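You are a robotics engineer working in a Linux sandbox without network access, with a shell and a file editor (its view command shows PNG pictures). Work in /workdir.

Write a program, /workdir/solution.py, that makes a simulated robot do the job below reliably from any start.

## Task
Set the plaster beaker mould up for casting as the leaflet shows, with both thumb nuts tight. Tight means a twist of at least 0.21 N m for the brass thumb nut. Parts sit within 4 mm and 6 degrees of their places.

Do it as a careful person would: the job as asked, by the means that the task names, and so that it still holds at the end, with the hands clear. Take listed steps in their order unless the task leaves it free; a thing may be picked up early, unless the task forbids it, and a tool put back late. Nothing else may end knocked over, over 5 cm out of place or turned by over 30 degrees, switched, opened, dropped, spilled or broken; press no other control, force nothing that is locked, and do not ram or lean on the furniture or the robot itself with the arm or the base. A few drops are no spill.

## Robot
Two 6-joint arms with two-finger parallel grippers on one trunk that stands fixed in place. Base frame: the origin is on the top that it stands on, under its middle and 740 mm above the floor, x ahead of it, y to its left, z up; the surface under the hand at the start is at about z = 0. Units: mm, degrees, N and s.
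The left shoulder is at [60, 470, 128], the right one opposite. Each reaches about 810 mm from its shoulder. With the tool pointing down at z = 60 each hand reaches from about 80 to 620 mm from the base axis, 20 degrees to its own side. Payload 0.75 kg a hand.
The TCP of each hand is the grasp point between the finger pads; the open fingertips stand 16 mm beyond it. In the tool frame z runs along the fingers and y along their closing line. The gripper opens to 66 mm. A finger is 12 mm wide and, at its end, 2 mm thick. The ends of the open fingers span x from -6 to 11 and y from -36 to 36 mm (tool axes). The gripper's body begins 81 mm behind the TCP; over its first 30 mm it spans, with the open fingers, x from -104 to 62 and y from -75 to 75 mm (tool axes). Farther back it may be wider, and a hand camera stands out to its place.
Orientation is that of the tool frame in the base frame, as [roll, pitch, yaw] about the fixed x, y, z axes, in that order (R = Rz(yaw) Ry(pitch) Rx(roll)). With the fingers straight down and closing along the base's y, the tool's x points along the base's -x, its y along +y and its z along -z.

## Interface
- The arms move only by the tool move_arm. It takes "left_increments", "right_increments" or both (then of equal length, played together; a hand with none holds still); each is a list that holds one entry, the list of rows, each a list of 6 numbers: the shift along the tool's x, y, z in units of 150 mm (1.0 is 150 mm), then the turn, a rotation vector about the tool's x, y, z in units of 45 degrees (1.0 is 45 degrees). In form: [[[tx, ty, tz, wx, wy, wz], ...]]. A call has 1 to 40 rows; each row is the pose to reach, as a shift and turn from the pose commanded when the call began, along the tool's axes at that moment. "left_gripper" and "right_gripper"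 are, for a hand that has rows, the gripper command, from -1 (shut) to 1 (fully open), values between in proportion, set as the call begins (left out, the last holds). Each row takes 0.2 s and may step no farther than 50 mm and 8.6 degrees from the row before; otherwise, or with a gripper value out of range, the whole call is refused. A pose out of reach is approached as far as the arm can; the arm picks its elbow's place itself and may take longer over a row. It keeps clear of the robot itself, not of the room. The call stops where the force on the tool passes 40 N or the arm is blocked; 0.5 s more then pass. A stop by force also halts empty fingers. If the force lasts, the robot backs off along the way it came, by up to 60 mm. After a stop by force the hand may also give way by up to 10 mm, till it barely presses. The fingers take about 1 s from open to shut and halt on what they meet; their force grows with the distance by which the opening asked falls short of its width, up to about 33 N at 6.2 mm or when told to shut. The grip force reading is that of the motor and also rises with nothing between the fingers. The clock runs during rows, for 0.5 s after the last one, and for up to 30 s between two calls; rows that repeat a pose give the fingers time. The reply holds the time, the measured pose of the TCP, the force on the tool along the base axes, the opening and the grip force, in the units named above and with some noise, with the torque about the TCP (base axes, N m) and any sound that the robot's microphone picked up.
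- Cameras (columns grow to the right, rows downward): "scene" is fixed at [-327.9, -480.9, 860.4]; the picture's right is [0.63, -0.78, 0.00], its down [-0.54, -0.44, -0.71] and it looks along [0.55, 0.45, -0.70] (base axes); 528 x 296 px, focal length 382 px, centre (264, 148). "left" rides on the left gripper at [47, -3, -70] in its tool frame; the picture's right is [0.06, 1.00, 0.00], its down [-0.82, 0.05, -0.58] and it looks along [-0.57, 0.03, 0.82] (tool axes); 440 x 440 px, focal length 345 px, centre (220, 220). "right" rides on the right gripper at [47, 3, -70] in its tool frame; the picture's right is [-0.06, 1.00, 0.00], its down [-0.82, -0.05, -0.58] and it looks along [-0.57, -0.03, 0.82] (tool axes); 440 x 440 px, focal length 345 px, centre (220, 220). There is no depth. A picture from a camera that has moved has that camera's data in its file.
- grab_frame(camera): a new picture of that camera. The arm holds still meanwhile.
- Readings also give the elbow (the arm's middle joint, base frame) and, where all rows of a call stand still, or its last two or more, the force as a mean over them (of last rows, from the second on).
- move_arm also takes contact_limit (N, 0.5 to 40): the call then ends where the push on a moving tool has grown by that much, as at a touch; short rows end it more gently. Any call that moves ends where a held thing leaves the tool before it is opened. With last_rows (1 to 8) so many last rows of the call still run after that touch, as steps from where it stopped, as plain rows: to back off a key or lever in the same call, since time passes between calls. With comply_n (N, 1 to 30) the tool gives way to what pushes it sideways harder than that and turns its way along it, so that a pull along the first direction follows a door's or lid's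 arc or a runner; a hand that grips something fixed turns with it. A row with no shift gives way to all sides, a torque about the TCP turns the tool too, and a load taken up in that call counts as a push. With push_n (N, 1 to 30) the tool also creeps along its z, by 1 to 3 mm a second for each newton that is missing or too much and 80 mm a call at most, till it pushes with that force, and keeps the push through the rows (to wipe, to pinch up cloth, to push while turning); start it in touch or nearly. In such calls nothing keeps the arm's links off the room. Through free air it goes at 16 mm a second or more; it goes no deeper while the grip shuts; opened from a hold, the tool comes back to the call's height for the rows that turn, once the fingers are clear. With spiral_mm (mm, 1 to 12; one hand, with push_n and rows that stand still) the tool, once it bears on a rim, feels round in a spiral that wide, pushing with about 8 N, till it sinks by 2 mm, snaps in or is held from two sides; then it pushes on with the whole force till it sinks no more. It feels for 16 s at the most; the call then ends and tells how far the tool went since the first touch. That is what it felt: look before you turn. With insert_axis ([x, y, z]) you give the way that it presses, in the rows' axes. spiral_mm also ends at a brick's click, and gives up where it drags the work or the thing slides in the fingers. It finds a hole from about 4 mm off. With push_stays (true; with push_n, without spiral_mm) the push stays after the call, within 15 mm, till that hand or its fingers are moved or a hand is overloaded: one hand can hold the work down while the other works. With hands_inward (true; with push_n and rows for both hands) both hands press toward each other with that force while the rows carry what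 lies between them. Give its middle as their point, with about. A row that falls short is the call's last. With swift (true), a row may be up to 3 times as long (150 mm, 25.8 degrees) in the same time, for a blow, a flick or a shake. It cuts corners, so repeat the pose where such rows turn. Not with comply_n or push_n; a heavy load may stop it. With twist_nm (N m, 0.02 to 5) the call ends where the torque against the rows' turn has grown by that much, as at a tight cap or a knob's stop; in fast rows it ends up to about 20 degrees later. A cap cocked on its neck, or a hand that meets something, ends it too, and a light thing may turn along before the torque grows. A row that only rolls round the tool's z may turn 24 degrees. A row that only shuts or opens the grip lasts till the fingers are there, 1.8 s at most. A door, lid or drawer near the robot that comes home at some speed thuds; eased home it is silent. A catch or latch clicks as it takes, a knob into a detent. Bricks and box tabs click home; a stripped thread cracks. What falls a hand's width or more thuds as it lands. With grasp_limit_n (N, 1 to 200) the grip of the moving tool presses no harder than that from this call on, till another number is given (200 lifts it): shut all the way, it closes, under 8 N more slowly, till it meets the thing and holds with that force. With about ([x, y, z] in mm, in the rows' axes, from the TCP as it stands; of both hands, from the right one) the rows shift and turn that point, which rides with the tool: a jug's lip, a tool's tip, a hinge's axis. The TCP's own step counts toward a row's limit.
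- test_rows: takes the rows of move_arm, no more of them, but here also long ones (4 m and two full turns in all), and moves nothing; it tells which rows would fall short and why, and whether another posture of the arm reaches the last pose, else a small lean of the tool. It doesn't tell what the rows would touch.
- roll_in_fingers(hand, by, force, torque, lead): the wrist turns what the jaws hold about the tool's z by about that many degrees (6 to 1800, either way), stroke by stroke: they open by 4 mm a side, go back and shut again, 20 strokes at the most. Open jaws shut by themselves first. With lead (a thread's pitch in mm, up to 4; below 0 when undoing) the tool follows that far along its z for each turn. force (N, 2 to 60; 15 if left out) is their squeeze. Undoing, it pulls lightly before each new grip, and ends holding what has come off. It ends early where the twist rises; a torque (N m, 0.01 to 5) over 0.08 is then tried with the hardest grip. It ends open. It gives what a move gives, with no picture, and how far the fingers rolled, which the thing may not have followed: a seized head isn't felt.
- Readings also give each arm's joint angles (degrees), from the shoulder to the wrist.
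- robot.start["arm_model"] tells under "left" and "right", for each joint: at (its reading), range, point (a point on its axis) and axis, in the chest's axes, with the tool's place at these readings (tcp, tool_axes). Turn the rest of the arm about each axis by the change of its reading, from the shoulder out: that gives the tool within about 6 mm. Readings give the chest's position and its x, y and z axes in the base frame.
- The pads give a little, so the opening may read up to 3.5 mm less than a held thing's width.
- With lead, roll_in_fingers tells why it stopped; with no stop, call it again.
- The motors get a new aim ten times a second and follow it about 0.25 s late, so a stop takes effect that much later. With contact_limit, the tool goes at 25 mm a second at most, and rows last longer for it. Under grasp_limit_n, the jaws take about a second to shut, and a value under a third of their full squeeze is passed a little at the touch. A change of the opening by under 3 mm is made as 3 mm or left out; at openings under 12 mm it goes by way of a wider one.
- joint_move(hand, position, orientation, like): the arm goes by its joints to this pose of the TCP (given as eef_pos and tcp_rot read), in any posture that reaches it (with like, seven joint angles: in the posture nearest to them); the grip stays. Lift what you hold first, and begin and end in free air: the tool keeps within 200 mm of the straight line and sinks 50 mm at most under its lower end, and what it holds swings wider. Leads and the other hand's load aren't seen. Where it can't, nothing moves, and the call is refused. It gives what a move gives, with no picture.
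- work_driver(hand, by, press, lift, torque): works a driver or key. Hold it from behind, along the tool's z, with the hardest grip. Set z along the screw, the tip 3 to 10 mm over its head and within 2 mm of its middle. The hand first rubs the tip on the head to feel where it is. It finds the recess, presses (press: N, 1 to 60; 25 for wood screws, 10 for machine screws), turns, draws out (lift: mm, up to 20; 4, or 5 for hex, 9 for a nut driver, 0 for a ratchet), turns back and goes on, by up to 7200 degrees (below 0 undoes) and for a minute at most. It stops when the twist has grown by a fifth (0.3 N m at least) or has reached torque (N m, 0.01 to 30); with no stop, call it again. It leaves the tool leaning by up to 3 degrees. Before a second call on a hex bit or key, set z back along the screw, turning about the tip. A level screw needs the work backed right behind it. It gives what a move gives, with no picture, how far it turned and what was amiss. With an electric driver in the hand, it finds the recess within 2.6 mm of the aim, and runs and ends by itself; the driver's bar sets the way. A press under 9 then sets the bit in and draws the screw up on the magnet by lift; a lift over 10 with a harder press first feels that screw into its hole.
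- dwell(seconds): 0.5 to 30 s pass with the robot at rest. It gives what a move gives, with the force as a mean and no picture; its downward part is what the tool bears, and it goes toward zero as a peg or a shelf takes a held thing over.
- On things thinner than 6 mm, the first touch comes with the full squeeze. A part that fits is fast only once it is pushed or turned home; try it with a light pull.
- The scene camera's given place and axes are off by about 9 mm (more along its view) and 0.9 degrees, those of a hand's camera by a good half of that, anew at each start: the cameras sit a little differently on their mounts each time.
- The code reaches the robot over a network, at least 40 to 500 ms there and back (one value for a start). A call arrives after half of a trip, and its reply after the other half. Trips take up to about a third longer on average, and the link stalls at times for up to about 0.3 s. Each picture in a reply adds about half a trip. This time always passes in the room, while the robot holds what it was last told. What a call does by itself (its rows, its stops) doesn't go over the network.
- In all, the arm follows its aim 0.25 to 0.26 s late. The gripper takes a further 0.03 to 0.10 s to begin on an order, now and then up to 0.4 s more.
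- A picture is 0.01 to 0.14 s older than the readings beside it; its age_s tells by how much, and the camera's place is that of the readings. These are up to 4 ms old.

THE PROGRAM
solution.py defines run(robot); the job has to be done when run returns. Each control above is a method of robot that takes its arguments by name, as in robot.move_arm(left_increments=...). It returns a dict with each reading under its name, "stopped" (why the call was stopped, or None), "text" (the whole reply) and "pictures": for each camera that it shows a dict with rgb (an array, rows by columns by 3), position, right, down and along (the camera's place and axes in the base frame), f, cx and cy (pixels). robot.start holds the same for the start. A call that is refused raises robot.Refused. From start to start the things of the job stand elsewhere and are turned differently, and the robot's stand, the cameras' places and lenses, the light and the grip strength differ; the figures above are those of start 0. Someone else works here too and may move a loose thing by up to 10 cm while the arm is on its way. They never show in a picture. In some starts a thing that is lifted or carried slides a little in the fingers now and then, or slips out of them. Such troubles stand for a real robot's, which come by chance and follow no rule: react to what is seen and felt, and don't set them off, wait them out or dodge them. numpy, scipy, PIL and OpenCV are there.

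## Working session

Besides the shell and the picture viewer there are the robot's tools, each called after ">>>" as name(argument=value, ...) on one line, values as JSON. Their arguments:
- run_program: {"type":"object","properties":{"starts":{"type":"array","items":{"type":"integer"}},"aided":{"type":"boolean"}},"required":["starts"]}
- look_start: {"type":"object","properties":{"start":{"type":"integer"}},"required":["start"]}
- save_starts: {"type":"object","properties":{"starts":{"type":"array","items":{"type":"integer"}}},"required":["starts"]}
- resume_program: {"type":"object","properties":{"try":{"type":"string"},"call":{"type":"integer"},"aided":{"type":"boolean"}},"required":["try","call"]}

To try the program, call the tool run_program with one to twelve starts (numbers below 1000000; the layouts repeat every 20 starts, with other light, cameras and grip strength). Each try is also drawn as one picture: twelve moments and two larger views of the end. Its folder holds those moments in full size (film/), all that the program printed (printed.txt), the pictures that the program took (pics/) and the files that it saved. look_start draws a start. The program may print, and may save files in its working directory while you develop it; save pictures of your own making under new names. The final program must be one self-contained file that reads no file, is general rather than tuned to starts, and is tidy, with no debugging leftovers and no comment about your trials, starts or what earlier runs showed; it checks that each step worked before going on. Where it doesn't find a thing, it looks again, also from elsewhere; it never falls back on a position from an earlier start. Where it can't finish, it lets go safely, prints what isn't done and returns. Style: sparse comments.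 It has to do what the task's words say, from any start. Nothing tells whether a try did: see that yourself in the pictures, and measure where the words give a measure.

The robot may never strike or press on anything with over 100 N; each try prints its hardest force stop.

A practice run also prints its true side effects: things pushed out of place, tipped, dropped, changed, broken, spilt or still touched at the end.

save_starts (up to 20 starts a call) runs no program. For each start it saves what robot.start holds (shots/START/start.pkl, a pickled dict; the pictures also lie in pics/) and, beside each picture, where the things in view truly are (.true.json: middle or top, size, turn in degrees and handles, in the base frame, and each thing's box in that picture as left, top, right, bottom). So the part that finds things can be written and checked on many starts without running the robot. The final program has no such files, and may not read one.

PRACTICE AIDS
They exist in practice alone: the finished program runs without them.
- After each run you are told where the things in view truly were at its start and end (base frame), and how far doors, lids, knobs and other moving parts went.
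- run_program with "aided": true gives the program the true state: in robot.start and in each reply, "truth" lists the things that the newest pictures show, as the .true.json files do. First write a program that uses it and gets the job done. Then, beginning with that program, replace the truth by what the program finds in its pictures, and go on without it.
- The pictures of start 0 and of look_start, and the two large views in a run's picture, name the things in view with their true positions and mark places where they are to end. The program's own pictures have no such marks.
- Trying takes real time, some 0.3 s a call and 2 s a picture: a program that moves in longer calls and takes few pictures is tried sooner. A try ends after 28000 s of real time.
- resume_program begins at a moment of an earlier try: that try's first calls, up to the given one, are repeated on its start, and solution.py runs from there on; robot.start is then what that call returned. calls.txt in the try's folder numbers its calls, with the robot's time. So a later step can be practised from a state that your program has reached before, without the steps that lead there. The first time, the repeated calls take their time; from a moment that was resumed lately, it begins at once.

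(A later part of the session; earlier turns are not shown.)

```bash
cd /workdir; cat src/g_plan.py
```

```text
# ---------------------------------------------------------------- parts

HOVER, APPROACH, RELAY_COST = 10, 34, 12
FROM_BELOW, FROM_BESIDE = pose(), spin(0, 90)


class Pinch:
    """One way to grip a part. A place is the part's point at the fingers' point pad, and the tool's heading there."""

    def __init__(self, places, width, opening, lean=36, pad=(2.7, 0, 11), facing=DOWN):
        self.width, self.opening = width, opening
        options = list(product(places, (0, 180), range(-lean, lean + 1, 6)))
        self.grips = np.array([pose(at) @ spin(2, turn) @ facing @ spin(2, roll) @ spin(1, lean) @ inv(pose(pad))
                               for (*at, turn), roll, lean in options])
        self.costs = np.array([(lean / 12) ** 2 + (point(spin(2, -turn), at)[0] / 15) ** 2
                               for (*at, turn), _, lean in options])


class Kind:
    """How a part is handled. The first pinch seats it, the others are for righting it.

    Entry is the height above its seat from which its neighbours guide it, drop that at which it is let go.
    Rests are the spans of tilt at which it may be laid down.
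    """

    def __init__(self, shape, symmetry, pinches, entry, rests, drop=0, weight=0.5, squeeze=200):
        self.shape, self.pinches, self.rests = shape, pinches, rests
        self.entry, self.drop, self.weight, self.squeeze = entry, drop, weight, squeeze
        self.twins = spin(2, np.arange(symmetry) * 360 / symmetry)
        self.turns = np.arange(0, 360 / symmetry, 5) if symmetry <= 2 else np.zeros(1)


KINDS = {
    "foot block": Kind(FOOT, 2, [Pinch([(0, 0, 27, turn) for turn in range(0, 180, 10)], 49, 66)],
                       8, [(0, 20)], weight=3.0),
    "half": Kind(HALF, 1, [Pinch([(0, 32.2, 69, 0)], 14, 34, 48, (2.4, 0, 3)),
                           Pinch([(38 * s, 5, 36, 180) for s in SIDES], 29, 46, 48, facing=FROM_BESIDE)]
                 + [Pinch([(44 * s, 22, 34, 0)], 44, 60, 48, facing=spin(1, -90 * s)) for s in SIDES],
                 13, [(0, 14), (80, 100)], weight=2.8),
    "hoop": Kind(HOOP, 2, [Pinch([(x, 43, 13, 0) for x in (-20, 0, 20)] + [(53, y, 13, 90) for y in (-24, 0, 24)], 6, 22),
                           Pinch([(0, 42, 9, 0), (52, 0, 9, -90)], 18, 36, facing=FROM_BESIDE)],
                 30, [(0, 58)], drop=17.5),
    "collar": Kind(COLLAR, 24, [Pinch([(0, 24.2, 28, 0)], 21, 37, 48, (2.5, 0, 6)),
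                                Pinch([(0, 0, 3, 0)], 48, 64, 54, (2.7, 0, 13), FROM_BELOW)],
                   10, [(0, 25), (80, 103)], weight=1.4),
    "bar": Kind(BAR, 2, [Pinch([(x, 0, 7.5, 0) for x in range(0, 46, 15)], 44, 60),
                         Pinch([(0, 17, 6, 0)], 12, 30, facing=FROM_BESIDE)], 33, [(0, 58)]),
    "nut": Kind(NUT, 24, [Pinch([(0, 0, 11.5, 0)], 29, 44, 60, (0, 0, 9)),
                          Pinch([(0, 0, 9, 0)], 29, 44, 54, (2.7, 0, 12), FROM_BELOW)], 18, [(0, 25), (80, 103)]),
    "funnel": Kind(FUNNEL, 24, [Pinch([(0, 0, 46, 0)], 56, 66, 48), Pinch([(0, 0, 10, 0)], 22, 40, 60, facing=FROM_BELOW)],
                   20, [(0, 7), (66, 110)], squeeze=10),
}


class Part(Thing):
    def __init__(self, name):
        self.name, self.kind, self.lost = name, KINDS[name], True
        self.pinch = self.kind.pinches[0]
        super().__init__(self.kind.shape, pose(-1000 * UP))

    def found(self, where):
        if self.shape in (HOOP, BAR) and tilt(where) > 90:
            where = where @ pose(2 * self.shape.middle) @ spin(0, 180)
        self.put(where)
        self.lost = False

    def nearest_twin(self, goal):
        """Its pose, turned within its symmetry as near to the goal as it comes."""
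        turn, period = heading(inv(self.pose) @ goal), 360 / len(self.kind.twins)
        return self.pose @ spin(2, turn if period < 180 else period * round(turn / period))


# ---------------------------------------------------------------- planning

def gripper_balls(width):
    """Balls that fill the gripper, as rows of centre (tool frame) and radius."""
    balls = []
    for back in (1, 4, 8, 14, 22, 32, 44, 58, 74):
        flare = min(back, 52)
        radius = 1 + 0.17 * flare
        balls += [(x, side * (width / 2 + 0.09 * flare + radius), FINGER_TIP - back, radius + 0.03 * flare)
                  for x in np.linspace(radius - 2.3 - 0.36 * flare, 7.8 + 0.3 * flare - radius, 3) for side in SIDES]
    balls += [(x, y, -87, 21) for x in (-10, 10) for y in range(-60, 61, 20)]
    balls += [(x, 0, -81, 19) for x in (36, 50)]
    balls += [(x, y, z, 22) for x in (-90, -66) for y in (-11, 11) for z in (-99, -122)]
    return np.array(balls + [(0, 0, z, 45) for z in (-125, -160, -200)])


class Room:
    """The things on the bench, and the ways among them."""

    FAR = 40.0

    def __init__(self, hands):
        self.hands, self.level = hands, []
        self.fixtures = [Thing(TRUNK, pose())] + [Thing(COLUMN, pose(hand.shoulder * (1, 1, 0))) for hand in hands]
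        self.things = []

    def besides(self, *things):
        return [thing for thing in self.things if thing not in things and not thing.lost]

    def gap(self, points, radii, things):
        """The least distance, up to FAR, from each set of balls to the things."""
        radii = np.broadcast_to(radii, points.shape[:-1])
        gaps = np.full(radii.shape, self.FAR)
        for thing in things + self.fixtures:
            p = apply(inv(thing.pose), points)
            near = np.maximum(thing.shape.lo - p, p - thing.shape.hi).max(-1) - radii < gaps
            if near.any():
                gaps[near] = np.minimum(gaps[near], thing.shape.distance(p[near]) - radii[near])
        return gaps.min(-1)

    def tool_gap(self, T, width, things, floor=0):
        balls = gripper_balls(width)
        points = apply(T, balls[:, :3])
        above = points[..., 2] - balls[:, 3]
        above = np.where(balls[:, 2] < -10, above - BOARD_TOP, self.FAR * (above > floor))
        return np.minimum(self.gap(points, balls[:, 3], things), above.min(-1))

    def arm_gap(self, hand, q):
        """The room around the forearm, the gripper and what it holds, at the joints q."""
        things, T = self.besides(hand.held), hand.tool(q)
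        gaps = [self.tool_gap(T, hand.width if hand.held else WIDEST, things),
                self.gap(np.linspace(*hand.links(q)[:2], 8, axis=-2), 35, things)]
        if hand.held:
            gaps.append(self.gap(apply(T @ hand.held.local, hand.held.shape.outer), 3, things))
        return np.min(gaps, 0)

    def detour(self, hand, stations):
        """The stations of a carry, shifted sideways so that the part passes beside other things and not over them."""
        part, way = hand.held, (stations[-1] - stations[0])[:3, 3] * (1, 1, 0)
        shifts, aside = np.arange(-180, 181, 15), unit(np.cross(UP, way))
        T = pose(np.outer(shifts, aside)) @ stations[:, None]
        outline = apply(T @ part.local, part.shape.outer)
        outline[..., 2] += BOARD_TOP - outline[..., 2].min(-1, keepdims=True)
        beyond = np.maximum(np.min(self.level, 0) - T[..., :2, 3], T[..., :2, 3] - np.max(self.level, 0)).max(-1)
        prices = 1 + 8 * step(self.gap(outline, 0, self.besides(part)), 28, 0) ** 2 + 30 * step(beyond, 30, 150) ** 2 \
            + 30 * ~hand.reaches(hand.solve(T), 1)
        change = abs(shifts[:, None] - shifts)
        strides = np.hypot(norm(way) / len(stations), change) + 1e4 * (change > 30)
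        totals, choices = 1e6 * abs(shifts), []
        for price in prices[1:]:
            costs = totals + strides * price[:, None]
            totals, choices = costs.min(1), [costs.argmin(1)] + choices
        chosen = [len(shifts) // 2]
        for choice in choices:
            chosen.insert(0, choice[chosen[0]])
        smooth = np.r_[0, np.convolve(shifts[chosen], (0.25, 0.5, 0.25), "valid"), 0]
        return pose(np.outer(smooth, aside)) @ stations

    def route(self, hand, q, roundabout=True):
        """A low way to the joints q that has room, as legs of joints: up, across and down."""
        ends = hand.tool(np.array([hand.joints, q]))
        length = norm(ends[0, :2, 3] - ends[1, :2, 3])
        stations = hand.tool(np.linspace(hand.joints, q, int(max(length / 15, abs(q - hand.joints).max() / 8)) + 2))
        roundabout = roundabout and hand.held and length > 80
        stations = self.detour(hand, stations) if roundabout else stations
        hang = apply(hand.held.local, hand.held.shape.outer) @ -stations[:, 2, :3].T if hand.held else 80
        heights = np.arange(max(ends[:, 2, 3].min(), (BOARD_TOP + 22 + np.max(hang)) * (length > 50)), 400, 12)
        grid = hand.leaning(raised(stations[:, None], heights - stations[:, 2, 3:]))
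        room = np.where(hand.reaches(grid), np.minimum(self.arm_gap(hand, grid), 20), -np.inf)
        level = room.argmax(1)
        level[[0, -1]] = np.maximum(level[[0, -1]], abs(heights - ends[:, 2, 3:]).argmin(1))
        level = np.max([level, np.r_[level[1:], 0], np.r_[0, level[:-1]]], 0)
        level = np.minimum(np.maximum.accumulate(level), np.maximum.accumulate(level[::-1])[::-1])
        level = abs(np.arange(len(heights)) - level[:, None] + 99 * (room < room.max(1, keepdims=True) - 8)).argmin(1)
        if room[np.arange(len(grid)), level].min() < 5:
            if roundabout:
                return self.route(hand, q, False)
            raise Trouble("there is no free way")
        up, down = (hand.leaning(raised(T, np.arange(10, heights[k] - T[2, 3], 10)))
                    for T, k in zip(ends, level[[0, -1]]))
        across = grid[np.arange(len(grid)), level][int(not len(up)):]
        return [up, across, [*down[::-1], q]] if len(down) else [up, [*across[:-1], q], []]

    def effort(self, hand, part, T, opening, rise=30, floor=BOARD_TOP, spare=3):
        """What it costs to hold the part with the tool at the poses T; infinite where it can't be done."""
        q, high = hand.solve(T), hand.solve(raised(T, rise))
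        able = hand.reaches(q, spare) & hand.reaches(high, spare) & hand.reaches(hand.solve(backed(T, APPROACH))) \
            & (T[..., 2, 2] < -0.4)
        costs = np.full(able.shape, np.inf)
        if able.any():
            T = T[able]
            ways = np.array([T, raised(T, 15), raised(T, 35), *raised(backed(T, APPROACH), [[0], [30], [60], [95]])])
            gaps = self.tool_gap(ways, opening, self.besides(part), floor)
            gap = np.minimum(gaps[0] + 1.5, gaps[1:].min(0)) + 3 - spare
            costs[able] = np.where(gap > 1, 30 / np.maximum(gap, 1), np.inf) + hand.strain(high[able]) \
                + (tilt(T @ DOWN) / 25) ** 2 + (5 * T[:, 2, 1]) ** 2
        return costs

    def taking(self, hand, part, where, pinch):
        """The effort of taking the part at that pose, by twin and grip."""
        floor = min(apply(where, part.shape.outer)[:, 2].min(), BOARD_TOP)
        return self.effort(hand, part, where @ part.kind.twins[:, None] @ pinch.grips, pinch.opening, floor=floor)

    def seating(self, hand, part, goal, grips, spare=3):
        """The effort of seating the part, by twin and grip."""
        kind = part.kind
        T = raised(goal, kind.drop) @ kind.twins[:, None] @ grips
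        return self.effort(hand, part, T, kind.pinches[0].opening, kind.entry + HOVER - kind.drop, spare=spare)

    def spots(self, part, turns, hands, most):
        """Free poses on the level board for the part, turned as given, with what their lack of room costs."""
        board = cv2.convexHull(np.float32(self.level))
        grid = product(*(np.arange(lo, hi, 25) for lo, hi in zip(board.min(0)[0], board.max(0)[0])))
        inside = [(x, y, BOARD_TOP) for x, y in grid if cv2.pointPolygonTest(board, (float(x), float(y)), True) > 10]
        outline = apply(turns, part.shape.outer)
        poses = pose(np.reshape(inside, (-1, 1, 3)) - np.c_[outline.mean(1)[:, :2], outline[..., 2].min(1)]) @ turns
        poses = poses.reshape(-1, 4, 4)
        gaps = self.gap(apply(poses, np.vstack([part.shape.outer, part.shape.middle])), 0, self.besides(part))
        reach = norm(poses[:, None, :2, 3] - [hand.shoulder[:2] for hand in hands], axis=2)
        best = np.argsort(abs(reach - 400).max(1) - 3 * gaps)
        best = best[gaps[best] > 12][:most]
        return poses[best], 60 / gaps[best]

    def laying(self, hand, part, grip, opening, steepest=180):
        """The cost and the pose of laying the part down in that grip, as nearly upright as can be."""
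        sways = (-36, 0, 36) if part.shape in (HOOP, BAR) else (0,)
        turn, sway, lean = np.array(list(product(range(0, 360, 30), sways, range(-60, 61, 3)))).T
        turns = spin(2, turn) @ DOWN @ spin(0, sway) @ spin(1, lean) @ inv(grip)
        turns = turns[np.any([(lo <= tilt(turns)) & (tilt(turns) <= min(hi, steepest)) for lo, hi in part.kind.rests], 0)]
        spots, costs = self.spots(part, turns, [hand], 5 * len(turns))
        costs = costs + self.effort(hand, part, spots @ grip, opening) + tilt(spots) / 2
        return (costs.min(), spots[costs.argmin()]) if len(spots) else (np.inf, None)

    def plan(self, part, goal):
        """The hand, the pinch and the grip to take the part with, and a spot to lay it on at first if need be."""
        kind, pinch = part.kind, part.kind.pinches[0]
        takes = [self.taking(hand, part, part.pose, pinch) + pinch.costs for hand in self.hands]
        seats = [self.seating(hand, part, goal, pinch.grips).min(0) for hand in self.hands]
        plans = [(take + seat, hand, pinch, None) for hand, take, seat in zip(self.hands, takes, seats)]

        def best():
            return min(plans, key=lambda plan: plan[0].min())

        if best()[0].min() > np.min(takes) + np.min(seats + pinch.costs) + RELAY_COST:
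            needed = [hand for hand, take, seat in zip(self.hands, takes, seats)
                      if take.min() <= np.min(takes) or (seat + pinch.costs).min() <= np.min(seats + pinch.costs)]
            for spot, cramp in zip(*self.spots(part, spin(2, kind.turns[::6]), needed, 40)):
                there = [self.taking(hand, part, spot, pinch).min(0) for hand in self.hands]
                rest = np.min(np.add(there, seats) + pinch.costs) + RELAY_COST + cramp
                plans += [(take + put + rest, hand, pinch, spot) for hand, take, put in zip(self.hands, takes, there)]
        if best()[0].min() > 5 * RELAY_COST:
            for hand, pinch in product(self.hands, kind.pinches):
                take = self.taking(hand, part, part.pose, pinch) + pinch.costs
                for k in np.flatnonzero(np.isfinite(take.min(0))):
                    cost, spot = self.laying(hand, part, pinch.grips[k], pinch.opening, max(tilt(part.pose) - 30, 4))
                    only = np.where(np.arange(len(pinch.grips)) == k, cost + 2 * RELAY_COST, np.inf)
                    plans.append((take + only, hand, pinch, spot))
        costs, hand, pinch, spot = best()
        if np.isinf(costs.min()):
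            raise Trouble(f"no grip takes the {part.name} to its place")
        twin, grip = np.unravel_index(costs.argmin(), costs.shape)
        return hand, pinch, kind.twins[twin] @ pinch.grips[grip], spot

    def plan_strokes(self, nut):
        """The hand, the grip at a stroke's start and the stroke's angle for turning a nut clockwise."""
        twins, pinch, plans = nut.kind.twins, nut.kind.pinches[0], []
        T = nut.pose @ twins[:, None] @ pinch.grips
        for hand, steps in product(self.hands, (12, 8, 6)):
            costs, roll = self.effort(hand, nut, T, pinch.opening, 20, spare=2) + pinch.costs, hand.solve(T)[..., 5]
            costs = np.mean([np.roll(costs, k, 0) for k in range(steps + 1)], 0) + 60 / steps
            costs[np.roll(roll, steps, 0) < roll] = np.inf
            twin, grip = np.unravel_index(costs.argmin(), costs.shape)
            plans.append((costs.min(), hand, twins[twin] @ pinch.grips[grip], steps * 360 / len(twins)))
        cost, *plan = min(plans, key=lambda plan: plan[0])
        if np.isinf(cost):
            raise Trouble("no hand can turn the nut")
        return plan
```

```bash
kill -- -$(cat /tmp/bash_jobs.1000/cad75a440d12/pid); cd /workdir; cat src/a_geometry.py src/b_shapes.py src/d_arm.py
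```

```text
"""Sets the plaster beaker mould up in the leaflet's order. Units: mm, degrees, N, N m."""
from collections import Counter
from copy import copy
from functools import cached_property
from itertools import product

import cv2
import numpy as np
from numpy.linalg import inv, norm
from scipy.spatial.transform import Rotation

UP = np.array([0.0, 0.0, 1.0])


class Trouble(Exception):
    """A step did not work."""


# ---------------------------------------------------------------- poses

def pose(position=(0, 0, 0), turn=(0, 0, 0)):
    position, turn = np.broadcast_arrays(np.array(position, float), np.radians(turn))
    T = np.zeros(position.shape[:-1] + (4, 4))
    T[..., :3, :3] = Rotation.from_rotvec(turn.reshape(-1, 3).copy()).as_matrix().reshape(turn.shape + (3,))
    T[..., :3, 3] = position
    T[..., 3, 3] = 1
    return T


def spin(axis, degrees):
    a = np.radians(degrees)
    i, j = (axis + 1) % 3, (axis + 2) % 3
    T = np.zeros(np.shape(a) + (4, 4))
    T[..., axis, axis] = T[..., 3, 3] = 1
    T[..., i, i] = T[..., j, j] = np.cos(a)
    T[..., j, i], T[..., i, j] = np.sin(a), -np.sin(a)
    return T


def nudge(x):
    x = np.asarray(x, float)
    return pose(x[..., :3], x[..., 3:])


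def between(A, B):
    """The shift and turn that take pose A to pose B, in A's axes."""
    D = inv(A) @ B
    turn = Rotation.from_matrix(D[..., :3, :3].reshape(-1, 3, 3)).as_rotvec(degrees=True)
    return np.concatenate([D[..., :3, 3], turn.reshape(D.shape[:-2] + (3,))], -1)


def apply(T, points):
    return np.asarray(points) @ np.swapaxes(T[..., :3, :3], -1, -2) + T[..., None, :3, 3]


def point(T, p):
    return T[..., :3, :3] @ np.asarray(p, float) + T[..., :3, 3]


def raised(T, height):
    return pose(np.multiply.outer(height, UP)) @ T


def backed(T, length):
    return T @ pose(np.multiply.outer(length, -UP))


def unit(v):
    return v / (norm(v, axis=-1, keepdims=True) + 1e-9)


def heading(T):
    return np.degrees(np.arctan2(T[..., 1, 0], T[..., 0, 0]))


def tilt(T):
    return np.degrees(np.arccos(np.clip(T[..., 2, 2], -1, 1)))


def camera_pose(picture):
    axes = np.array([picture["right"], picture["down"], picture["along"]]).T
    return pose(picture["position"], Rotation.from_matrix(axes).as_rotvec(degrees=True))


DOWN = spin(1, 180)


# ---------------------------------------------------------------- shapes

class Box:
    def __init__(self, x, y, z):
        self.lo, self.hi = np.array([sorted(s) if np.ndim(s) else (-s, s) for s in (x, y, z)], float).T

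    def distance(self, p):
        d = np.maximum(self.lo - p, p - self.hi)
        return norm(np.maximum(d, 0), axis=-1) + np.minimum(d.max(-1), 0)

    def crossing(self, p, ray, inset):
        a, b = (self.lo + inset - p) / (ray + 1e-12), (self.hi - inset - p) / (ray + 1e-12)
        return np.minimum(a, b).max(-1), np.maximum(a, b).min(-1)

    def edges(self):
        corners = np.array(list(product(*zip(self.lo, self.hi))))
        return [line(corners[i], corners[i | bit]) for i in range(8) for bit in (1, 2, 4) if not i & bit]

    def outline(self, eye):
        return []


class Round:
    """An upright cylinder, or a cone if the radius at the top is given."""

    def __init__(self, radius, z, x=0.0, top=None):
        self.r0, self.r1 = radius, radius if top is None else top
        self.z0, self.z1 = z
        self.x = x
        wide = max(self.r0, self.r1)
        self.lo, self.hi = np.array([x - wide, -wide, self.z0]), np.array([x + wide, wide, self.z1])

    def radius(self, z):
        return self.r0 + (self.r1 - self.r0) * (z - self.z0) / (self.z1 - self.z0)

    def distance(self, p):
        z = p[..., 2]
        a = np.hypot(p[..., 0] - self.x, p[..., 1]) - self.radius(np.clip(z, self.z0, self.z1))
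        b = np.maximum(self.z0 - z, z - self.z1)
        return np.hypot(np.maximum(a, 0), np.maximum(b, 0)) + np.minimum(np.maximum(a, b), 0)

    def crossing(self, p, ray, inset):
        o, d = p[:, :2] - (self.x, 0), ray[:, :2]
        dd = (d * d).sum(1) + 1e-12
        middle = -(o * d).sum(1) / dd
        half = np.sqrt(np.maximum(middle ** 2 - ((o * o).sum(1) - (min(self.r0, self.r1) - inset) ** 2) / dd, 0))
        a, b = (np.array([[self.z0 + inset], [self.z1 - inset]]) - p[:, 2]) / (ray[:, 2] + 1e-12)
        return np.maximum(middle - half, np.minimum(a, b)), np.minimum(middle + half, np.maximum(a, b))

    def edges(self):
        return [circle(self.r0, self.z0, self.x), circle(self.r1, self.z1, self.x)]

    def outline(self, eye):
        c = self.radius(eye[2]) / (np.hypot(eye[0] - self.x, eye[1]) + 1e-9)
        if abs(c) >= 1:
            return []
        sides = np.arctan2(eye[1], eye[0] - self.x) + np.arccos(c) * np.array([-1, 1])
        return [line(*[(self.x + r * np.cos(a), r * np.sin(a), z) for r, z in ((self.r0, self.z0), (self.r1, self.z1))])
                for a in sides]


def line(a, b, spacing=2.0):
    """Edge samples, as rows of position and direction."""
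    a, b = np.array(a, float), np.array(b, float)
    n = int(np.clip(norm(b - a) / spacing, 2, 80))
    along = np.arange(1, n)[:, None] / n
    return np.hstack([a + along * (b - a), np.tile(unit(b - a), (n - 1, 1))])


def circle(radius, z, x=0.0):
    a = np.linspace(0, 2 * np.pi, int(max(24, 3.2 * radius)), endpoint=False) + 0.05
    return np.c_[x + radius * np.cos(a), radius * np.sin(a), z + 0 * a, -np.sin(a), np.cos(a), 0 * a]


class Shape:
    """Solids less holes. Its colour shows at the points inner, and not at the points around."""

    around = np.zeros((0, 3))

    def __init__(self, colour, solids, holes=(), lines=()):
        self.colour, self.solids, self.holes = colour, solids, holes
        self.lo, self.hi = np.min([s.lo for s in solids], 0), np.max([s.hi for s in solids], 0)
        self.middle, self.size = (self.lo + self.hi) / 2, norm(self.hi - self.lo)
        creases = np.vstack([e for s in [*solids, *holes] for e in s.edges()] + list(lines))
        _, first = np.unique(creases[:, :3].round(1), axis=0, return_index=True)
        creases = creases[np.sort(first)]
        self.creases = creases[abs(self.distance(creases[:, :3])) < 0.05]

    @cached_property
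    def inner(self):
        p = np.random.default_rng(0).uniform(self.lo, self.hi, (12000, 3))
        return self.spread(p[self.distance(p) < -1], 48)

    @cached_property
    def outer(self):
        return self.spread(self.creases[:, :3], 90)

    def spread(self, p, count):
        gap, chosen = norm(p - self.middle, axis=1) + 1e3, []
        for _ in range(count):
            chosen.append(p[gap.argmax()])
            gap = np.minimum(gap, norm(p - chosen[-1], axis=1))
        return np.array(chosen)

    def distance(self, p):
        d = np.min([s.distance(p) for s in self.solids], 0)
        for hole in self.holes:
            d = np.maximum(d, hole.r0 - np.hypot(p[..., 0] - hole.x, p[..., 1]) if isinstance(hole, Round)
                           else (hole.hi[:2] - abs(p[..., :2])).min(-1))
        return d

    def hides(self, p, eye, inset=0.3):
        ray, length = unit(eye - p), norm(eye - p, axis=1)
        gaps = [hole.crossing(p, ray, -inset) for hole in self.holes]
        hidden = np.zeros(len(p), bool)
        for solid in self.solids:
            a, b = solid.crossing(p, ray, inset)
            a, b = np.maximum(a, 0), np.minimum(b, length)
            hit = b > a
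            for c, d in gaps:
                hit &= (c > a + 1e-6) | (d < b - 1e-6)
            hidden |= hit
        return hidden

    def edges(self, eye):
        edges = np.vstack([self.creases] + [e for s in self.solids for e in s.outline(eye)])
        return edges[~self.hides(edges[:, :3], eye)]


BOARD_TOP, STUD_X, STUD_TOP = 12.0, 88.0, 178.0
SIDES = (-1, 1)

PLATE = Shape("blue", [Box(109.9, 69.9, (0, 19.9))]
              + [Box(39.5, (46.1 * s, 51 * s), (22, 27.6)) for s in SIDES]
              + [Box((56.2 * s, 61.2 * s), 29.5, (22, 27.6)) for s in SIDES])
BASE = Shape("blue", PLATE.solids + [Round(7.9, (22, 145), STUD_X * s) for s in SIDES]
             + [Round(3.9, (145, STUD_TOP - 0.8), STUD_X * s) for s in SIDES])
BASE.inner = PLATE.inner
FOOT = Shape("white", [Box(54, 44.1, (0, 20)), Round(25, (20, 33.3), top=22)])
HALF = Shape("white", [Box(54, (0.4, 43.8), (0, 48.3)), Box(49.3, (0.4, 39), (48.3, 75))],
             [Round(26, (0, 75))], [line((26 * s, 0.4, 0), (26 * s, 0.4, 75)) for s in SIDES])
HOOP = Shape("red", [Box(55.8, 45.7, (0.2, 17.8))], [Box(50.2, 40.2, (0.2, 17.8))])
COLLAR = Shape("pink", [Round(24, (0, 10)), Round(35, (10, 32))], [Round(16, (0, 32))])
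BAR = Shape("wood", [Box(105, 22, (0, 12))],
            [Round(12.3, (0, 12))] + [Round(4.7, (0, 12), STUD_X * s) for s in SIDES])
NUT = Shape("brass", [Round(9, (0, 6)), Round(14.6, (6, 17))], [Round(4, (0, 17))])
RING = Shape("wood", [Round(24, (0, 24))], [Round(13.3, (0, 24))])
FUNNEL = Shape("green", [Round(11, (0, 20)), Round(15.5, (20, 24)), Round(15.5, (24, 42), top=28), Round(28, (42, 54))],
               lines=[circle(26, 54)])
LEAFLET = Shape("white", [Box((0, 3), 210, (0, 297))])
LEAFLET.inner, LEAFLET.around = (
    np.vstack([line((x, -y, z), (x, y, z), 16)] + [line((0, y * s, 20), (0, y * s, 200), 16) for s in SIDES])[:, :3]
    for x, y, z in ((0, 203, 16), (-14, 220, 3)))
TRUNK = Shape(None, [Round(70, (0, 900))])
COLUMN = Shape(None, [Round(75, (0, 170))])


class Thing:
    """A shape at a pose. It rides with a frame: the bench, the base or a tool."""

    lost = False

    def __init__(self, shape, where, frame=pose):
        self.shape = shape
        self.put(where, frame)

    def put(self, where, frame=pose):
        self.frame, self.local = frame, inv(frame()) @ where

    @property
    def pose(self):
        return self.frame() @ self.local

    @property
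    def middle(self):
        return point(self.pose, self.shape.middle)


# ---------------------------------------------------------------- arms

class Arm:
    """One arm's geometry. Joints are waist, shoulder, elbow, forearm roll, wrist and tool roll."""

    # Joint offsets, camera mount, sag of shoulder and elbow, the arm's own mount.
    ERROR_SPREAD = [1, 0.6, 0.6, 3, 2.5, 2.5, 4, 4, 6, 0.5, 0.5, 0.5, 0.3, 0.3, 4, 4, 3, 0.3, 0.3, 0.1]
    LOWEST = np.array([-150, -70, 26, -80, 15, -164])
    HIGHEST = np.array([150, 63, 160, 80, 118, 164])

    def __init__(self, side, start):
        self.side = side
        model = start["arm_model"][side]
        _, shoulder, _, elbow, _, wrist, _ = np.array(model["point"], float)
        self.shoulder = shoulder + start["chest position"]
        self.upper, self.fore, self.hand = norm(elbow - shoulder), norm(wrist - elbow), norm(model["tcp"] - wrist)
        self.crook = np.degrees(np.arccos(unit(elbow - shoulder)[2])) - model["at"][1]
        self.errors = np.zeros(len(self.ERROR_SPREAD))
        self.read(start)
        self.given_mount = inv(self.forward(self.joints)) @ camera_pose(start["pictures"][side])
        self.balance = np.ones(3, np.float32)

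    def read(self, reply):
        side = self.side
        turn = Rotation.from_euler("xyz", reply[side + "_tcp_rot"], degrees=True).as_rotvec(degrees=True)
        self.joints = self.inverse(pose(reply[side + "_eef_pos"], turn))
        self.angles = [float(a) for a in reply[side + "_joint angles"]]
        self.width = float(reply[side + "_width"])
        self.force = np.array(reply[side + "_wrist_force"], float)
        self.torque = np.array(reply[side + "_torque"], float)

    def links(self, q):
        q = np.moveaxis(np.asarray(q, float), -1, 0)
        waist = spin(2, q[0])
        elbow = self.shoulder + (waist @ spin(1, q[1] + self.crook))[..., :3, 2] * self.upper
        T = waist @ spin(1, q[1] + q[2])
        wrist = elbow + T[..., :3, 2] * self.fore
        T = T @ spin(2, q[3]) @ spin(1, q[4]) @ spin(2, q[5])
        T[..., :3, 3] = wrist + T[..., :3, 2] * self.hand
        return elbow, wrist, T

    def forward(self, q):
        return self.links(q)[2]

    def inverse(self, T):
        w = T[..., :3, 3] - self.hand * T[..., :3, 2] - self.shoulder
        span = norm(w, axis=-1)
        waist = np.degrees(np.arctan2(w[..., 1], w[..., 0]))
        slant = np.arccos(w[..., 2] / span)
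        upper, fore = (np.degrees(slant + s * np.arccos(np.clip((a * a + span ** 2 - b * b) / (2 * a * span), -1, 1)))
                       for s, a, b in ((-1, self.upper, self.fore), (1, self.fore, self.upper)))
        M = np.swapaxes(spin(2, waist) @ spin(1, fore), -1, -2) @ T
        hand = np.degrees([np.arctan2(M[..., 1, 2], M[..., 0, 2]), np.arccos(np.clip(M[..., 2, 2], -1, 1)),
                           np.arctan2(M[..., 2, 1], -M[..., 2, 0])])
        return np.stack([waist, upper - self.crook, fore - upper + self.crook, *hand], -1)

    def misreading(self, q, errors):
        upper, fore = np.sin(np.radians(q[..., 1] + self.crook)), np.sin(np.radians(q[..., 1] + q[..., 2]))
        return errors[..., :6] + (errors[..., 12] * (upper + 0.7 * fore - 1))[..., None] * np.eye(6)[1] \
            + (errors[..., 13] * (fore - 1))[..., None] * np.eye(6)[2]

    def mount(self, errors=None):
        return self.given_mount @ nudge((self.errors if errors is None else errors)[..., 6:12])

    def stand(self, errors):
        return pose(self.shoulder) @ nudge(errors[..., 14:]) @ pose(-self.shoulder)

    def tool(self, q=None, errors=None):
        """Where the tool truly is at the joint readings q."""
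        q, errors = self.joints if q is None else q, self.errors if errors is None else errors
        return self.stand(errors) @ self.forward(q + self.misreading(q, errors))

    def camera(self, q, errors=None):
        return self.tool(q, errors) @ self.mount(errors)

    def solve(self, T):
        """The joint readings at which the tool truly is at T."""
        q = self.inverse(inv(self.stand(self.errors)) @ T)
        return q - self.misreading(q, self.errors)

    def reaches(self, q, spare=0):
        return ((q >= self.LOWEST + spare * np.array([1, 1, 4, 1, 1, 1])) & (q <= self.HIGHEST - spare)).all(-1)

    def strain(self, q):
        """Grows as the joints near their ends."""
        return (np.maximum(0, 2 - np.minimum(q - self.LOWEST, self.HIGHEST - q) / 10) ** 2).sum(-1)

    def bearing(self, place):
        way = place - self.shoulder
        return spin(2, np.degrees(np.arctan2(way[..., 1], way[..., 0])))

    def leaning(self, T):
        """The joints for the poses T, each leant as little as the arm's reach asks."""
        leans = np.array(sorted(range(-30, 52, 3), key=abs)).reshape(-1, *[1] * (T.ndim - 2))
        pivot = pose(point(T, (0, 0, 20))) @ self.bearing(T[..., :3, 3])
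        q = self.solve(pivot @ spin(1, -leans) @ inv(pivot) @ T)
        return np.take_along_axis(q, self.reaches(q).argmax(0)[None, ..., None], 0)[0]
```

```bash
cd /workdir; cat src/e_hand.py src/i_job.py
```

```text
class Stopped(Trouble):
    """A move ended before its end."""


def blend(A, B, shares):
    return A @ nudge(np.asarray(shares)[:, None] * between(A, B))


def eased(steps):
    t = np.arange(1, steps + 1) / steps
    return t * t * (3 - 2 * t) * 0.8 + 0.2 * t


class Hand(Arm):
    """Moves one arm. Its joints sag, and stick until the command leads them by a certain angle."""

    def __init__(self, robot, side):
        super().__init__(side, robot.start)
        self.robot, self.other, self.held = robot, None, None
        self.aim, self.aim_known = self.forward(self.joints), False
        self.learnt = np.zeros((2, 6))

    def lead(self, q, way):
        """How far the command has to lie from the joints q to move them that way."""
        load = np.sin(np.radians(q[..., 1:2] + self.crook)) * np.eye(6)[1]
        sag, stick = (0, 0.76, 0.3, 0, 0.05, 0) + 1.2 * load, (0.18, 0.8, 0.35, 0.1, 0.2, 0.2) + 0.5 * load
        if self.held:
            fore = np.sin(np.radians(q[..., 1:2] + q[..., 2:3]))
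            sag = sag + self.held.kind.weight * (0.06 * load + fore * (0, 0.06, 0.02, 0, 0, 0))
        return self.learnt[0] - sag + way * (stick + self.learnt[1])

    def call(self, control, **arguments):
        try:
            reply = getattr(self.robot, control)(**arguments)
        except self.robot.Refused as refusal:
            raise Trouble(f"a move was refused: {refusal}") from refusal
        self.read(reply)
        self.other.read(reply)
        return reply

    def take_aim(self):
        """Makes the commanded pose known, in free air."""
        T = self.forward(self.joints + self.lead(self.joints, 0))
        self.call("joint_move", hand=self.side, position=T[:3, 3].tolist(), like=self.angles,
                  orientation=Rotation.from_matrix(T[:3, :3]).as_euler("xyz", degrees=True).tolist())
        self.aim, self.aim_known = T, True

    def play(self, aims, opening=None, **options):
        if opening is not None:
            options[self.side + "_gripper"] = float(np.clip(opening / WIDEST * 2 - 1, -1, 1))
        rows = []
        for A, B in zip([self.aim, *aims], aims):
            change = between(A, B)
            steps = int(max(norm(change[:3]) / 48, norm(change[3:]) / 8.3)) + 1
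            rows += list(blend(A, B, np.arange(1, steps + 1) / steps))
        while rows:
            changes = between(self.aim, np.array(rows[:40]))
            count = np.argmax(np.r_[norm(changes[:, 3:], axis=1) > 168, True])
            options[self.side + "_increments"] = [(changes[:count] / np.repeat([150, 45], 3)).tolist()]
            reply = self.call("move_arm", **options)
            self.aim, rows = rows[count - 1], rows[count:]
            if reply["stopped"] or "out of reach" in reply["text"]:
                for hand in (self, self.other):
                    hand.aim, hand.aim_known = hand.forward(hand.joints), False
                raise Stopped(reply["stopped"] or "out of reach")

    def follow(self, path, **options):
        """Goes through a list of joint readings."""
        path = np.vstack([self.joints, path])
        if not self.reaches(path[-1], -2) or self.reaches(self.joints) and not self.reaches(path, -3).all():
            raise Trouble(f"a place is out of the {self.side} arm's reach")
        ways = np.sign(np.diff(path, axis=0))
        ways = np.vstack([ways[0], ways])
        before = self.inverse(self.aim)
        commands = np.where(np.ptp(path, axis=0) > 0.03, path + self.lead(path, ways), before)
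        slack = abs(commands[0] - before).max() > 0.8
        rest = norm(np.ptp(path, axis=0)) > 3
        self.play(self.forward([*commands[0 if slack else 1:], *[commands[-1]] * int(rest)]), **options)
        moved = abs(path[-1] - path[max(0, len(path) - 3)]) > 0.03
        surprise = np.clip(path[-1] - self.joints, -0.5, 0.5) * moved
        self.learnt[0] = self.learnt[0] * (0.7 if rest else 1) + 0.3 * surprise
        self.learnt[1] = np.clip(self.learnt[1] + 0.08 * surprise * ways[-1], -0.1, 0.5)

    def swing(self, *legs, pace=40, **options):
        """Goes along legs of joint readings, slowing down at the end of each."""
        path = [self.joints]
        for leg in filter(len, legs):
            corners = np.vstack([path[-1], leg])
            T = self.forward(np.linspace(corners[:-1], corners[1:], 9))
            change = between(T[:-1], T[1:])
            way = np.r_[0, np.maximum(norm(change[..., :3], axis=2), 5 * norm(change[..., 3:], axis=2)).sum(0).cumsum()]
            if way[-1] > 0.5:
                stops = way[-1] * eased(int(1.3 * way[-1] / pace) + 2)
                path += list(np.transpose([np.interp(stops, way, joint) for joint in corners.T]))
        self.follow(path[1:] or path, **options)

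    def slide(self, T, pace=15, **options):
        """Goes along a straight line to the true pose T."""
        change = between(self.tool(), T)
        steps = int(1.3 * max(norm(change[:3]), 2 * norm(change[3:])) / pace) + 1
        self.follow(self.solve(blend(self.tool(), T, eased(steps))), **options)

    def steer(self, miss):
        """The shift of the command that takes a small miss out. The waist's slack has to be crossed for it."""
        frame = spin(2, self.joints[0])[:3, :3]
        out, aside, _ = miss @ frame
        way = np.sign(aside) * (abs(aside) > 0.3)
        slack = np.radians(self.joints[0] + 0.15 * way - self.inverse(self.aim)[0])
        slack *= norm((self.aim[:3, 3] - self.shoulder)[:2])
        return frame @ (0.7 * out, way * max(way * (aside + slack), 0.7 * abs(aside)), 0)

    def wiggle(self, size, down):
        """Sinks while the wrist circles and twists, so that a part that bears on a rim finds its way in."""
        a = np.linspace(0, 4 * np.pi, 17)[1:]
        turns = np.c_[np.zeros((16, 3)), np.cos(a), np.sin(a), 1.6 * np.sin(1.5 * a)]
        turns *= np.degrees(size / self.hand) * np.minimum(1, 2 * np.sin(a / 4))[:, None]
        self.play(self.forward(self.inverse(raised(self.aim, -down * a / a[-1])) + turns))

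    def lower(self, target, tip, entry, home, until, snug=False):
        """Steps down through the poses target(height), to the height until or till it bears on something.

        Above the height entry, the tool's point tip is kept on its way. Held up above the height home, it wiggles;
        with a snug part it does so all the way in.
        """
        heights, free, wiggles = [np.inf, np.inf], [self.force[2]], [3.5, 2.5, 2.2, 2] if snug else [4.5, 3, 1.8]
        for _ in range(70):
            height = (point(self.tool(), tip) - point(target(0), tip))[2]
            heights.append(height)
            bears = self.force[2] - np.median(free) > (1.5 if heights[-3] - height < 1.5 else 10)
            if height < until + 0.5 or bears and (height < home or not wiggles):
                return
            if bears or snug and wiggles and home < height < entry + 2:
                self.wiggle(wiggles.pop(), 4.5 if snug else 1.5)
                continue
            moving = heights[-2] - height > 1
            free += [self.force[2]] * int(moving)
            down = 5 if home + 6 < height < entry - 6 else np.clip(height - until, 1.5, 2.5)
            miss = np.clip(point(target(height - down), tip) - point(self.tool(), tip), -2, 2)
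            self.play([pose(self.steer(miss) * (moving and height > entry - 1) - down * UP) @ self.aim])

    def relax(self):
        self.play([self.forward(self.joints + self.lead(self.joints, 0))])

    def grip(self, opening, **options):
        self.play([self.aim] * 4, opening, **options)
        for _ in range(4):
            before = self.width
            if abs(before - opening) > 3:
                self.call("dwell", seconds=0.5)
            if abs(self.width - before) < 1:
                return

    def look(self):
        view = View(self, self.robot.grab_frame(camera=self.side)["pictures"][self.side])
        self.joints = view.joints
        return view

    def posture(self, bearing, radius, height, lean):
        """Joints for a pose around the shoulder; the bearing counts toward the other arm."""
        turn = spin(2, -np.sign(self.shoulder[1]) * bearing)
        return self.inverse(pose(self.shoulder * (1, 1, 0)) @ turn @ pose((radius, 0, height)) @ spin(1, -lean) @ DOWN)


# ---------------------------------------------------------------- the job

# Each step's part, its seat on the base, and the earlier steps whose parts it has to line up with.
STEPS = {
    "foot block": ("foot block", pose((0, 0, 22)), []),
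    "rear half": ("half", pose((0, -0.6, 42)), ["foot block"]),
    "front half": ("half", pose((0, 0.3, 42), (0, 0, 180)), ["rear half"]),
    "hoop": ("hoop", pose((0, -0.15, 90)), ["rear half", "front half"]),
    "collar": ("collar", pose((0, 0, 107)), ["hoop"]),
    "bar": ("bar", pose((0, 0, 145)), []),
    "first nut": ("nut", pose((STUD_X, 0, 160)), []),
    "second nut": ("nut", pose((-STUD_X, 0, 160)), []),
    "funnel": ("funnel", pose((0, 0, 137)), ["bar"]),
}
PITCH, TIGHT, WRIST_FRICTION = 1.25, 0.21, 0.05
SEATED, MOST_TRIES = 3.3, 16


class Job(Scout):
    def __init__(self, hands):
        super().__init__(hands)
        self.parts = {step: Part(name) for step, (name, _, _) in STEPS.items()}
        self.done = set()

    def pending(self):
        return [step for step in STEPS if step not in self.done]

    def goal(self, step):
        _, seat, guides = STEPS[step]
        offsets = [between(self.base.pose, self.parts[guide].pose @ inv(STEPS[guide][1])) for guide in guides]
        return self.base.pose @ nudge(np.mean(offsets or [np.zeros(6)], 0) * (1, 1, 0, 0, 0, 1)) @ seat

    def offset(self, step):
        """How far the worst point of a step's part is beside and above its seat."""
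        part, goal = self.parts[step], self.goal(step)
        off = apply(part.nearest_twin(goal), part.shape.outer) - apply(goal, part.shape.outer)
        return norm(off[:, :2], axis=1).max(), off[:, 2].max()

    def take(self, hand, part, pinch, grip):
        views = []
        for height in (56, 0):
            self.go(hand, hand.leaning(raised(backed(part.pose @ grip, APPROACH), height)), opening=pinch.opening)
            views.append(hand.look())
            fit = self.refit(part, views[-1:], 3, 4)
            if fit.quality < 0.45:
                raise Trouble(f"the {part.name} isn't where it was")
            part.put(fit.pose)
        both = self.refit(part, views, 2, 3)
        part.put(self.levelled(both if both.quality > fit.quality - 0.15 else fit, self.besides(part)))
        hand.slide(backed(part.pose @ grip, APPROACH - 8))
        hand.slide(part.pose @ grip, 8)
        part.pinch = pinch
        hand.grip(0, grasp_limit_n=part.kind.squeeze)
        if not max(2, pinch.width - 6) < hand.width < min(pinch.width + 9, pinch.opening - 4):
            hand.grip(pinch.opening)
            raise Trouble(f"the grip missed the {part.name}")
        hand.held = part
        part.put(part.pose, hand.tool)
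        part.local[1, 3] -= (part.local @ grip)[1, 3]
        hand.slide(raised(hand.tool(), 26), 10)
        self.see_held(hand, hand.look())

    def see_held(self, hand, view):
        fit = self.refit(hand.held, [view], 2, 3)
        if fit.quality < 0.75:
            wider = self.refit(hand.held, [view], 5, 10)
            fit = wider if wider.quality > fit.quality + 0.1 else fit
        if fit.quality < 0.35:
            raise Trouble(f"the {hand.held.name} doesn't show in the grip")
        hand.held.put(fit.pose, hand.tool)

    def release(self, hand):
        part, hand.held = hand.held, None
        part.put(part.pose)
        hand.relax()
        hand.grip(part.pinch.opening)
        hand.slide(hand.tool(hand.leaning(backed(hand.tool(), APPROACH - 4))))

    def lay(self, hand, spot=None):
        """Lays the held part on a free spot."""
        part = hand.held
        grip, cost = inv(part.local), np.inf
        if spot is not None:
            costs = self.effort(hand, part, spot @ part.kind.twins @ grip, part.pinch.opening, floor=0, spare=0)
            cost, spot = costs.min(), spot @ part.kind.twins[costs.argmin()]
        if np.isinf(cost):
            cost, spot = self.laying(hand, part, grip, part.pinch.opening)
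        if np.isinf(cost):
            raise Trouble(f"there is no place to lay the {part.name}")
        self.go(hand, hand.leaning(raised(spot @ grip, 22)))
        self.set_down(hand, spot @ grip, 8)

    def set_down(self, hand, T, height):
        part = hand.held
        hand.slide(raised(T, height), 8)
        hand.lower(lambda height: raised(T, height), part.local[:3, 3], 0, np.inf, -16)
        self.release(hand)
        part.lost = tilt(part.pose) > 8

    def seat(self, hand, step):
        """Sets the held part on its seat. A half comes in from the side with its foot ahead, the hoop far wall first."""
        part, kind = hand.held, hand.held.kind
        costs = self.seating(hand, part, self.goal(step), inv(part.local), -1)[:, 0]
        if np.isinf(costs.min()):
            raise Trouble(f"the {part.name} can't be seated in this grip")
        rolls = hand.solve(self.goal(step) @ kind.twins @ inv(part.local))[:, 5]
        twin = kind.twins[np.argmin(costs + abs(rolls - hand.joints[5]) / 60)]
        half, hoop = part.shape is HALF, part.shape is HOOP
        wall = np.round((twin @ inv(part.local))[:3, 3] / (75, 60, np.inf))
        slant = pose(turn=(4 * wall[1], -3.2 * wall[0], 0) if hoop else (-1.2 * half, 0, 0))

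        def tool(height):
            aside = half * np.interp(height, (3, 13, 25, 40), (0, 3, 3, 9))
            return self.goal(step) @ pose((0, aside, height)) @ slant @ twin @ inv(part.local)

        self.go(hand, hand.leaning(tool(kind.entry + HOVER + (18 if half else 12))))
        for _ in range(3):
            view = hand.look()
            self.see_held(hand, view)
            self.calibration.see_base(view, self.besides(self.base))
            hand.slide(tool(kind.entry + HOVER), 8)
            hand.lower(tool, part.local[:3, 3], 3 if half else kind.entry, kind.drop + SEATED, kind.drop or -10, hoop)
            self.see_held(hand, hand.look())
            print(" low", len(_L), np.round(self.offset(step), 1), between(self.goal(step), part.pose)[2].round(1), end=";")
            if self.offset(step)[1] < (24.5 if hoop else 5.5):
                return self.release(hand)
            hand.relax()
            hand.wiggle(1.5, -6)
            hand.slide(tool(kind.entry + HOVER + 3), 6)
        raise Trouble(f"the {part.name} doesn't go home")

    def press(self, hoop):
        """Presses the high side of a stuck hoop down with the shut fingertips."""
        slope = hoop.pose[2, :2]
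        side = 1 if slope[1] > 0 else -1
        place = np.array([40 * slope[0] / max(norm(slope), 0.04), 46.5 * side, 18])
        top, opposite = point(hoop.pose, place), point(hoop.pose, place * (-1, -1, 1))
        tip = np.array([2.7, 0, FINGER_TIP])
        T = pose(top + 20 * UP) @ spin(2, heading(hoop.pose) + np.array([90, 270])) @ DOWN @ pose(-tip)
        options = [(hand, q) for hand in self.hands for q in hand.leaning(T)]
        costs = [self.effort(hand, hoop, raised(hand.tool(q[None]), -20), 0, 0, spare=0)[0] for hand, q in options]
        if np.isinf(min(costs)):
            raise Trouble("no hand can press the hoop")
        hand, q = options[np.argmin(costs)]
        T = pose(top - point(hand.tool(q), tip)) @ hand.tool(q)
        self.go(hand, hand.leaning(raised(T, 25)), opening=0)
        hand.slide(raised(T, 7), 8)
        depth = max(opposite[2] - 10, self.goal("hoop")[2, 3] + 19) - top[2]
        hand.lower(lambda height: raised(T, height), tip, 2, np.inf, depth)
        hand.slide(raised(T, 15))
        return hand

    def inspect(self, hand, step):
        """Looks at a part on the base, and from a second side if it isn't plainly home."""
        part, views = self.parts[step], []
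        top = point(self.goal(step), part.shape.middle * (1, 1, 2))
        part.lost = True
        for _ in range(2):
            views += self.another_view(hand, part, top, max(170, part.shape.size), views)
            if not views:
                break
            self.calibration.see_base(views[-1], self.besides(self.base) + [part])
            goal = self.goal(step)
            part.put(part.nearest_twin(goal))
            fit = self.refit(part, views, 2, 3, blend(part.pose, goal, [0.5, 1]))
            part.put(fit.pose, self.base.frame)
            part.lost = fit.quality < GOOD_FIT
            for guide in STEPS[step][2]:
                self.review(guide, views)
            print(" saw", len(_L), "%.2f" % fit.quality, np.round(self.offset(step), 1), between(self.goal(step), part.pose)[[0, 1, 2, 5]].round(1), end=";")
            if not part.lost and max(self.offset(step)) < SEATED:
                break

    def review(self, step, views):
        """Brings a seated part's pose up to date, and undoes its step if it has gone."""
        part = self.parts[step]
        fit = self.refit(part, views, 1.5, 1)
        if fit.count > 120 and fit.quality > GOOD_FIT:
            part.put(fit.pose, self.base.frame)
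        elif fit.count > 200 and fit.quality < 0.3:
            part.lost = True
            self.done.discard(step)

    def tighten(self, nut):
        hand, grip, sweep = self.plan_strokes(nut)
        pinch, twists = nut.kind.pinches[0], []

        def tool(angle, height=0):
            return raised(nut.pose, height) @ spin(2, -angle) @ grip

        def turn(start, end, **options):
            hand.follow(hand.solve(tool(np.linspace(start, end, int(abs(end - start) / 7.6) + 2)[1:])), **options)

        for stroke in range(int(10 * 360 / sweep)):
            if stroke and hand.aim_known:
                turn(sweep, 0)
            else:
                self.go(hand, hand.leaning(tool(0, 30)), opening=pinch.opening)
                seen = self.refit(nut, [hand.look()], 1.5, 0.2)
                nut.put(pose(seen.pose[:3, 3]) @ spin(2, heading(nut.pose)), self.base.frame)
                hand.slide(tool(0, 18))
                hand.slide(tool(0), 6)
            hand.grip(0, grasp_limit_n=nut.kind.squeeze)
            if abs(hand.width - pinch.width) > 5:
                raise Trouble("the grip missed the nut")
            angle = 0
            while angle < sweep - 3:
                try:
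                    turn(angle, min(sweep, angle + (5 if twists else 60)), twist_nm=0.2)
                except Stopped:
                    pass
                angle = (30 - heading(inv(nut.pose) @ hand.tool() @ inv(grip))) % 360 - 30
                twist = hand.torque[2] - WRIST_FRICTION
                twists = twists + [twist] if max([twist] + twists[-4:]) > 0.09 else []
                if len(twists) > 2 and np.mean(twists[-3:]) > (TIGHT + 0.5 if len(twists) < 16 else TIGHT + 0.02):
                    print("tight", hand.side, round(tilt(grip @ DOWN)), stroke * sweep + round(angle), nut.local[2, 3].round(1), (100 * np.array(twists)).round().astype(int))
                    hand.relax()
                    hand.grip(pinch.opening)
                    return
            hand.relax()
            hand.grip(pinch.opening)
            nut.put(raised(nut.pose, -PITCH * angle / 360), self.base.frame)
        raise Trouble("the nut doesn't come tight")

    def advance(self, step):
        """Does the next thing that a step needs."""
        part = self.parts[step]
        beside, above = self.offset(step)
        if max(beside, above) < SEATED:
            part.put(part.nearest_twin(self.goal(step)), self.base.frame)
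            if part.shape is NUT:
                self.tighten(part)
            print(" DONE", step, len(_L))
            self.done.add(step)
        elif part.shape is HOOP and beside < 6 and above < 26.5:
            self.inspect(self.press(part), step)
        else:
            hand, pinch, grip, spot = self.plan(part, self.goal(step))
            print(hand.side[0], "l%d" % tilt(grip @ DOWN), "" if spot is None else "relay%d" % tilt(spot), end="")
            self.take(hand, part, pinch, grip)
            if spot is None:
                self.seat(hand, step)
                self.inspect(hand, step)
            else:
                self.lay(hand, spot)

    def let_go(self):
        """Lays down what a hand still holds: on a free spot, or else right below."""
        for hand in self.hands:
            part = hand.held
            for spot_wanted in (True, False):
                try:
                    if hand.held and hand.width > max(2, part.pinch.width / 3):
                        height = apply(part.pose, part.shape.outer)[:, 2].min() - BOARD_TOP
                        self.lay(hand) if spot_wanted else self.set_down(hand, raised(hand.tool(), -height), height)
                except Trouble:
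                    continue
            if hand.held:
                part.put(part.pose)
                hand.held, part.lost = None, True

    def work(self):
        views = self.survey()
        self.find_base(views)
        self.find_parts(views, list(self.parts.values()))
        self.find_label(views)
        tries = Counter()
        while self.pending():
            step = self.pending()[0]
            tries[step] += 1
            if tries[step] > MOST_TRIES:
                raise Trouble(f"the {step} can't be brought home")
            try:
                for part in [part for part in self.parts.values() if part.lost]:
                    self.relocate(part)
                    print(" found", len(_L), part.middle.round(), round(tilt(part.pose)), end=";")
                self.advance(step)
            except Trouble as trouble:
                print(" !", len(_L), str(trouble)[-95:][:50] if "row" in str(trouble) else trouble, end=";")
                self.let_go()
                self.parts[step].lost = True
        for hand in self.hands:
            self.park(hand)


def run(robot):
    hands = [Hand(robot, side) for side in ("left", "right")]
    hands[0].other, hands[1].other = hands[::-1]
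    Job(hands).work()
```

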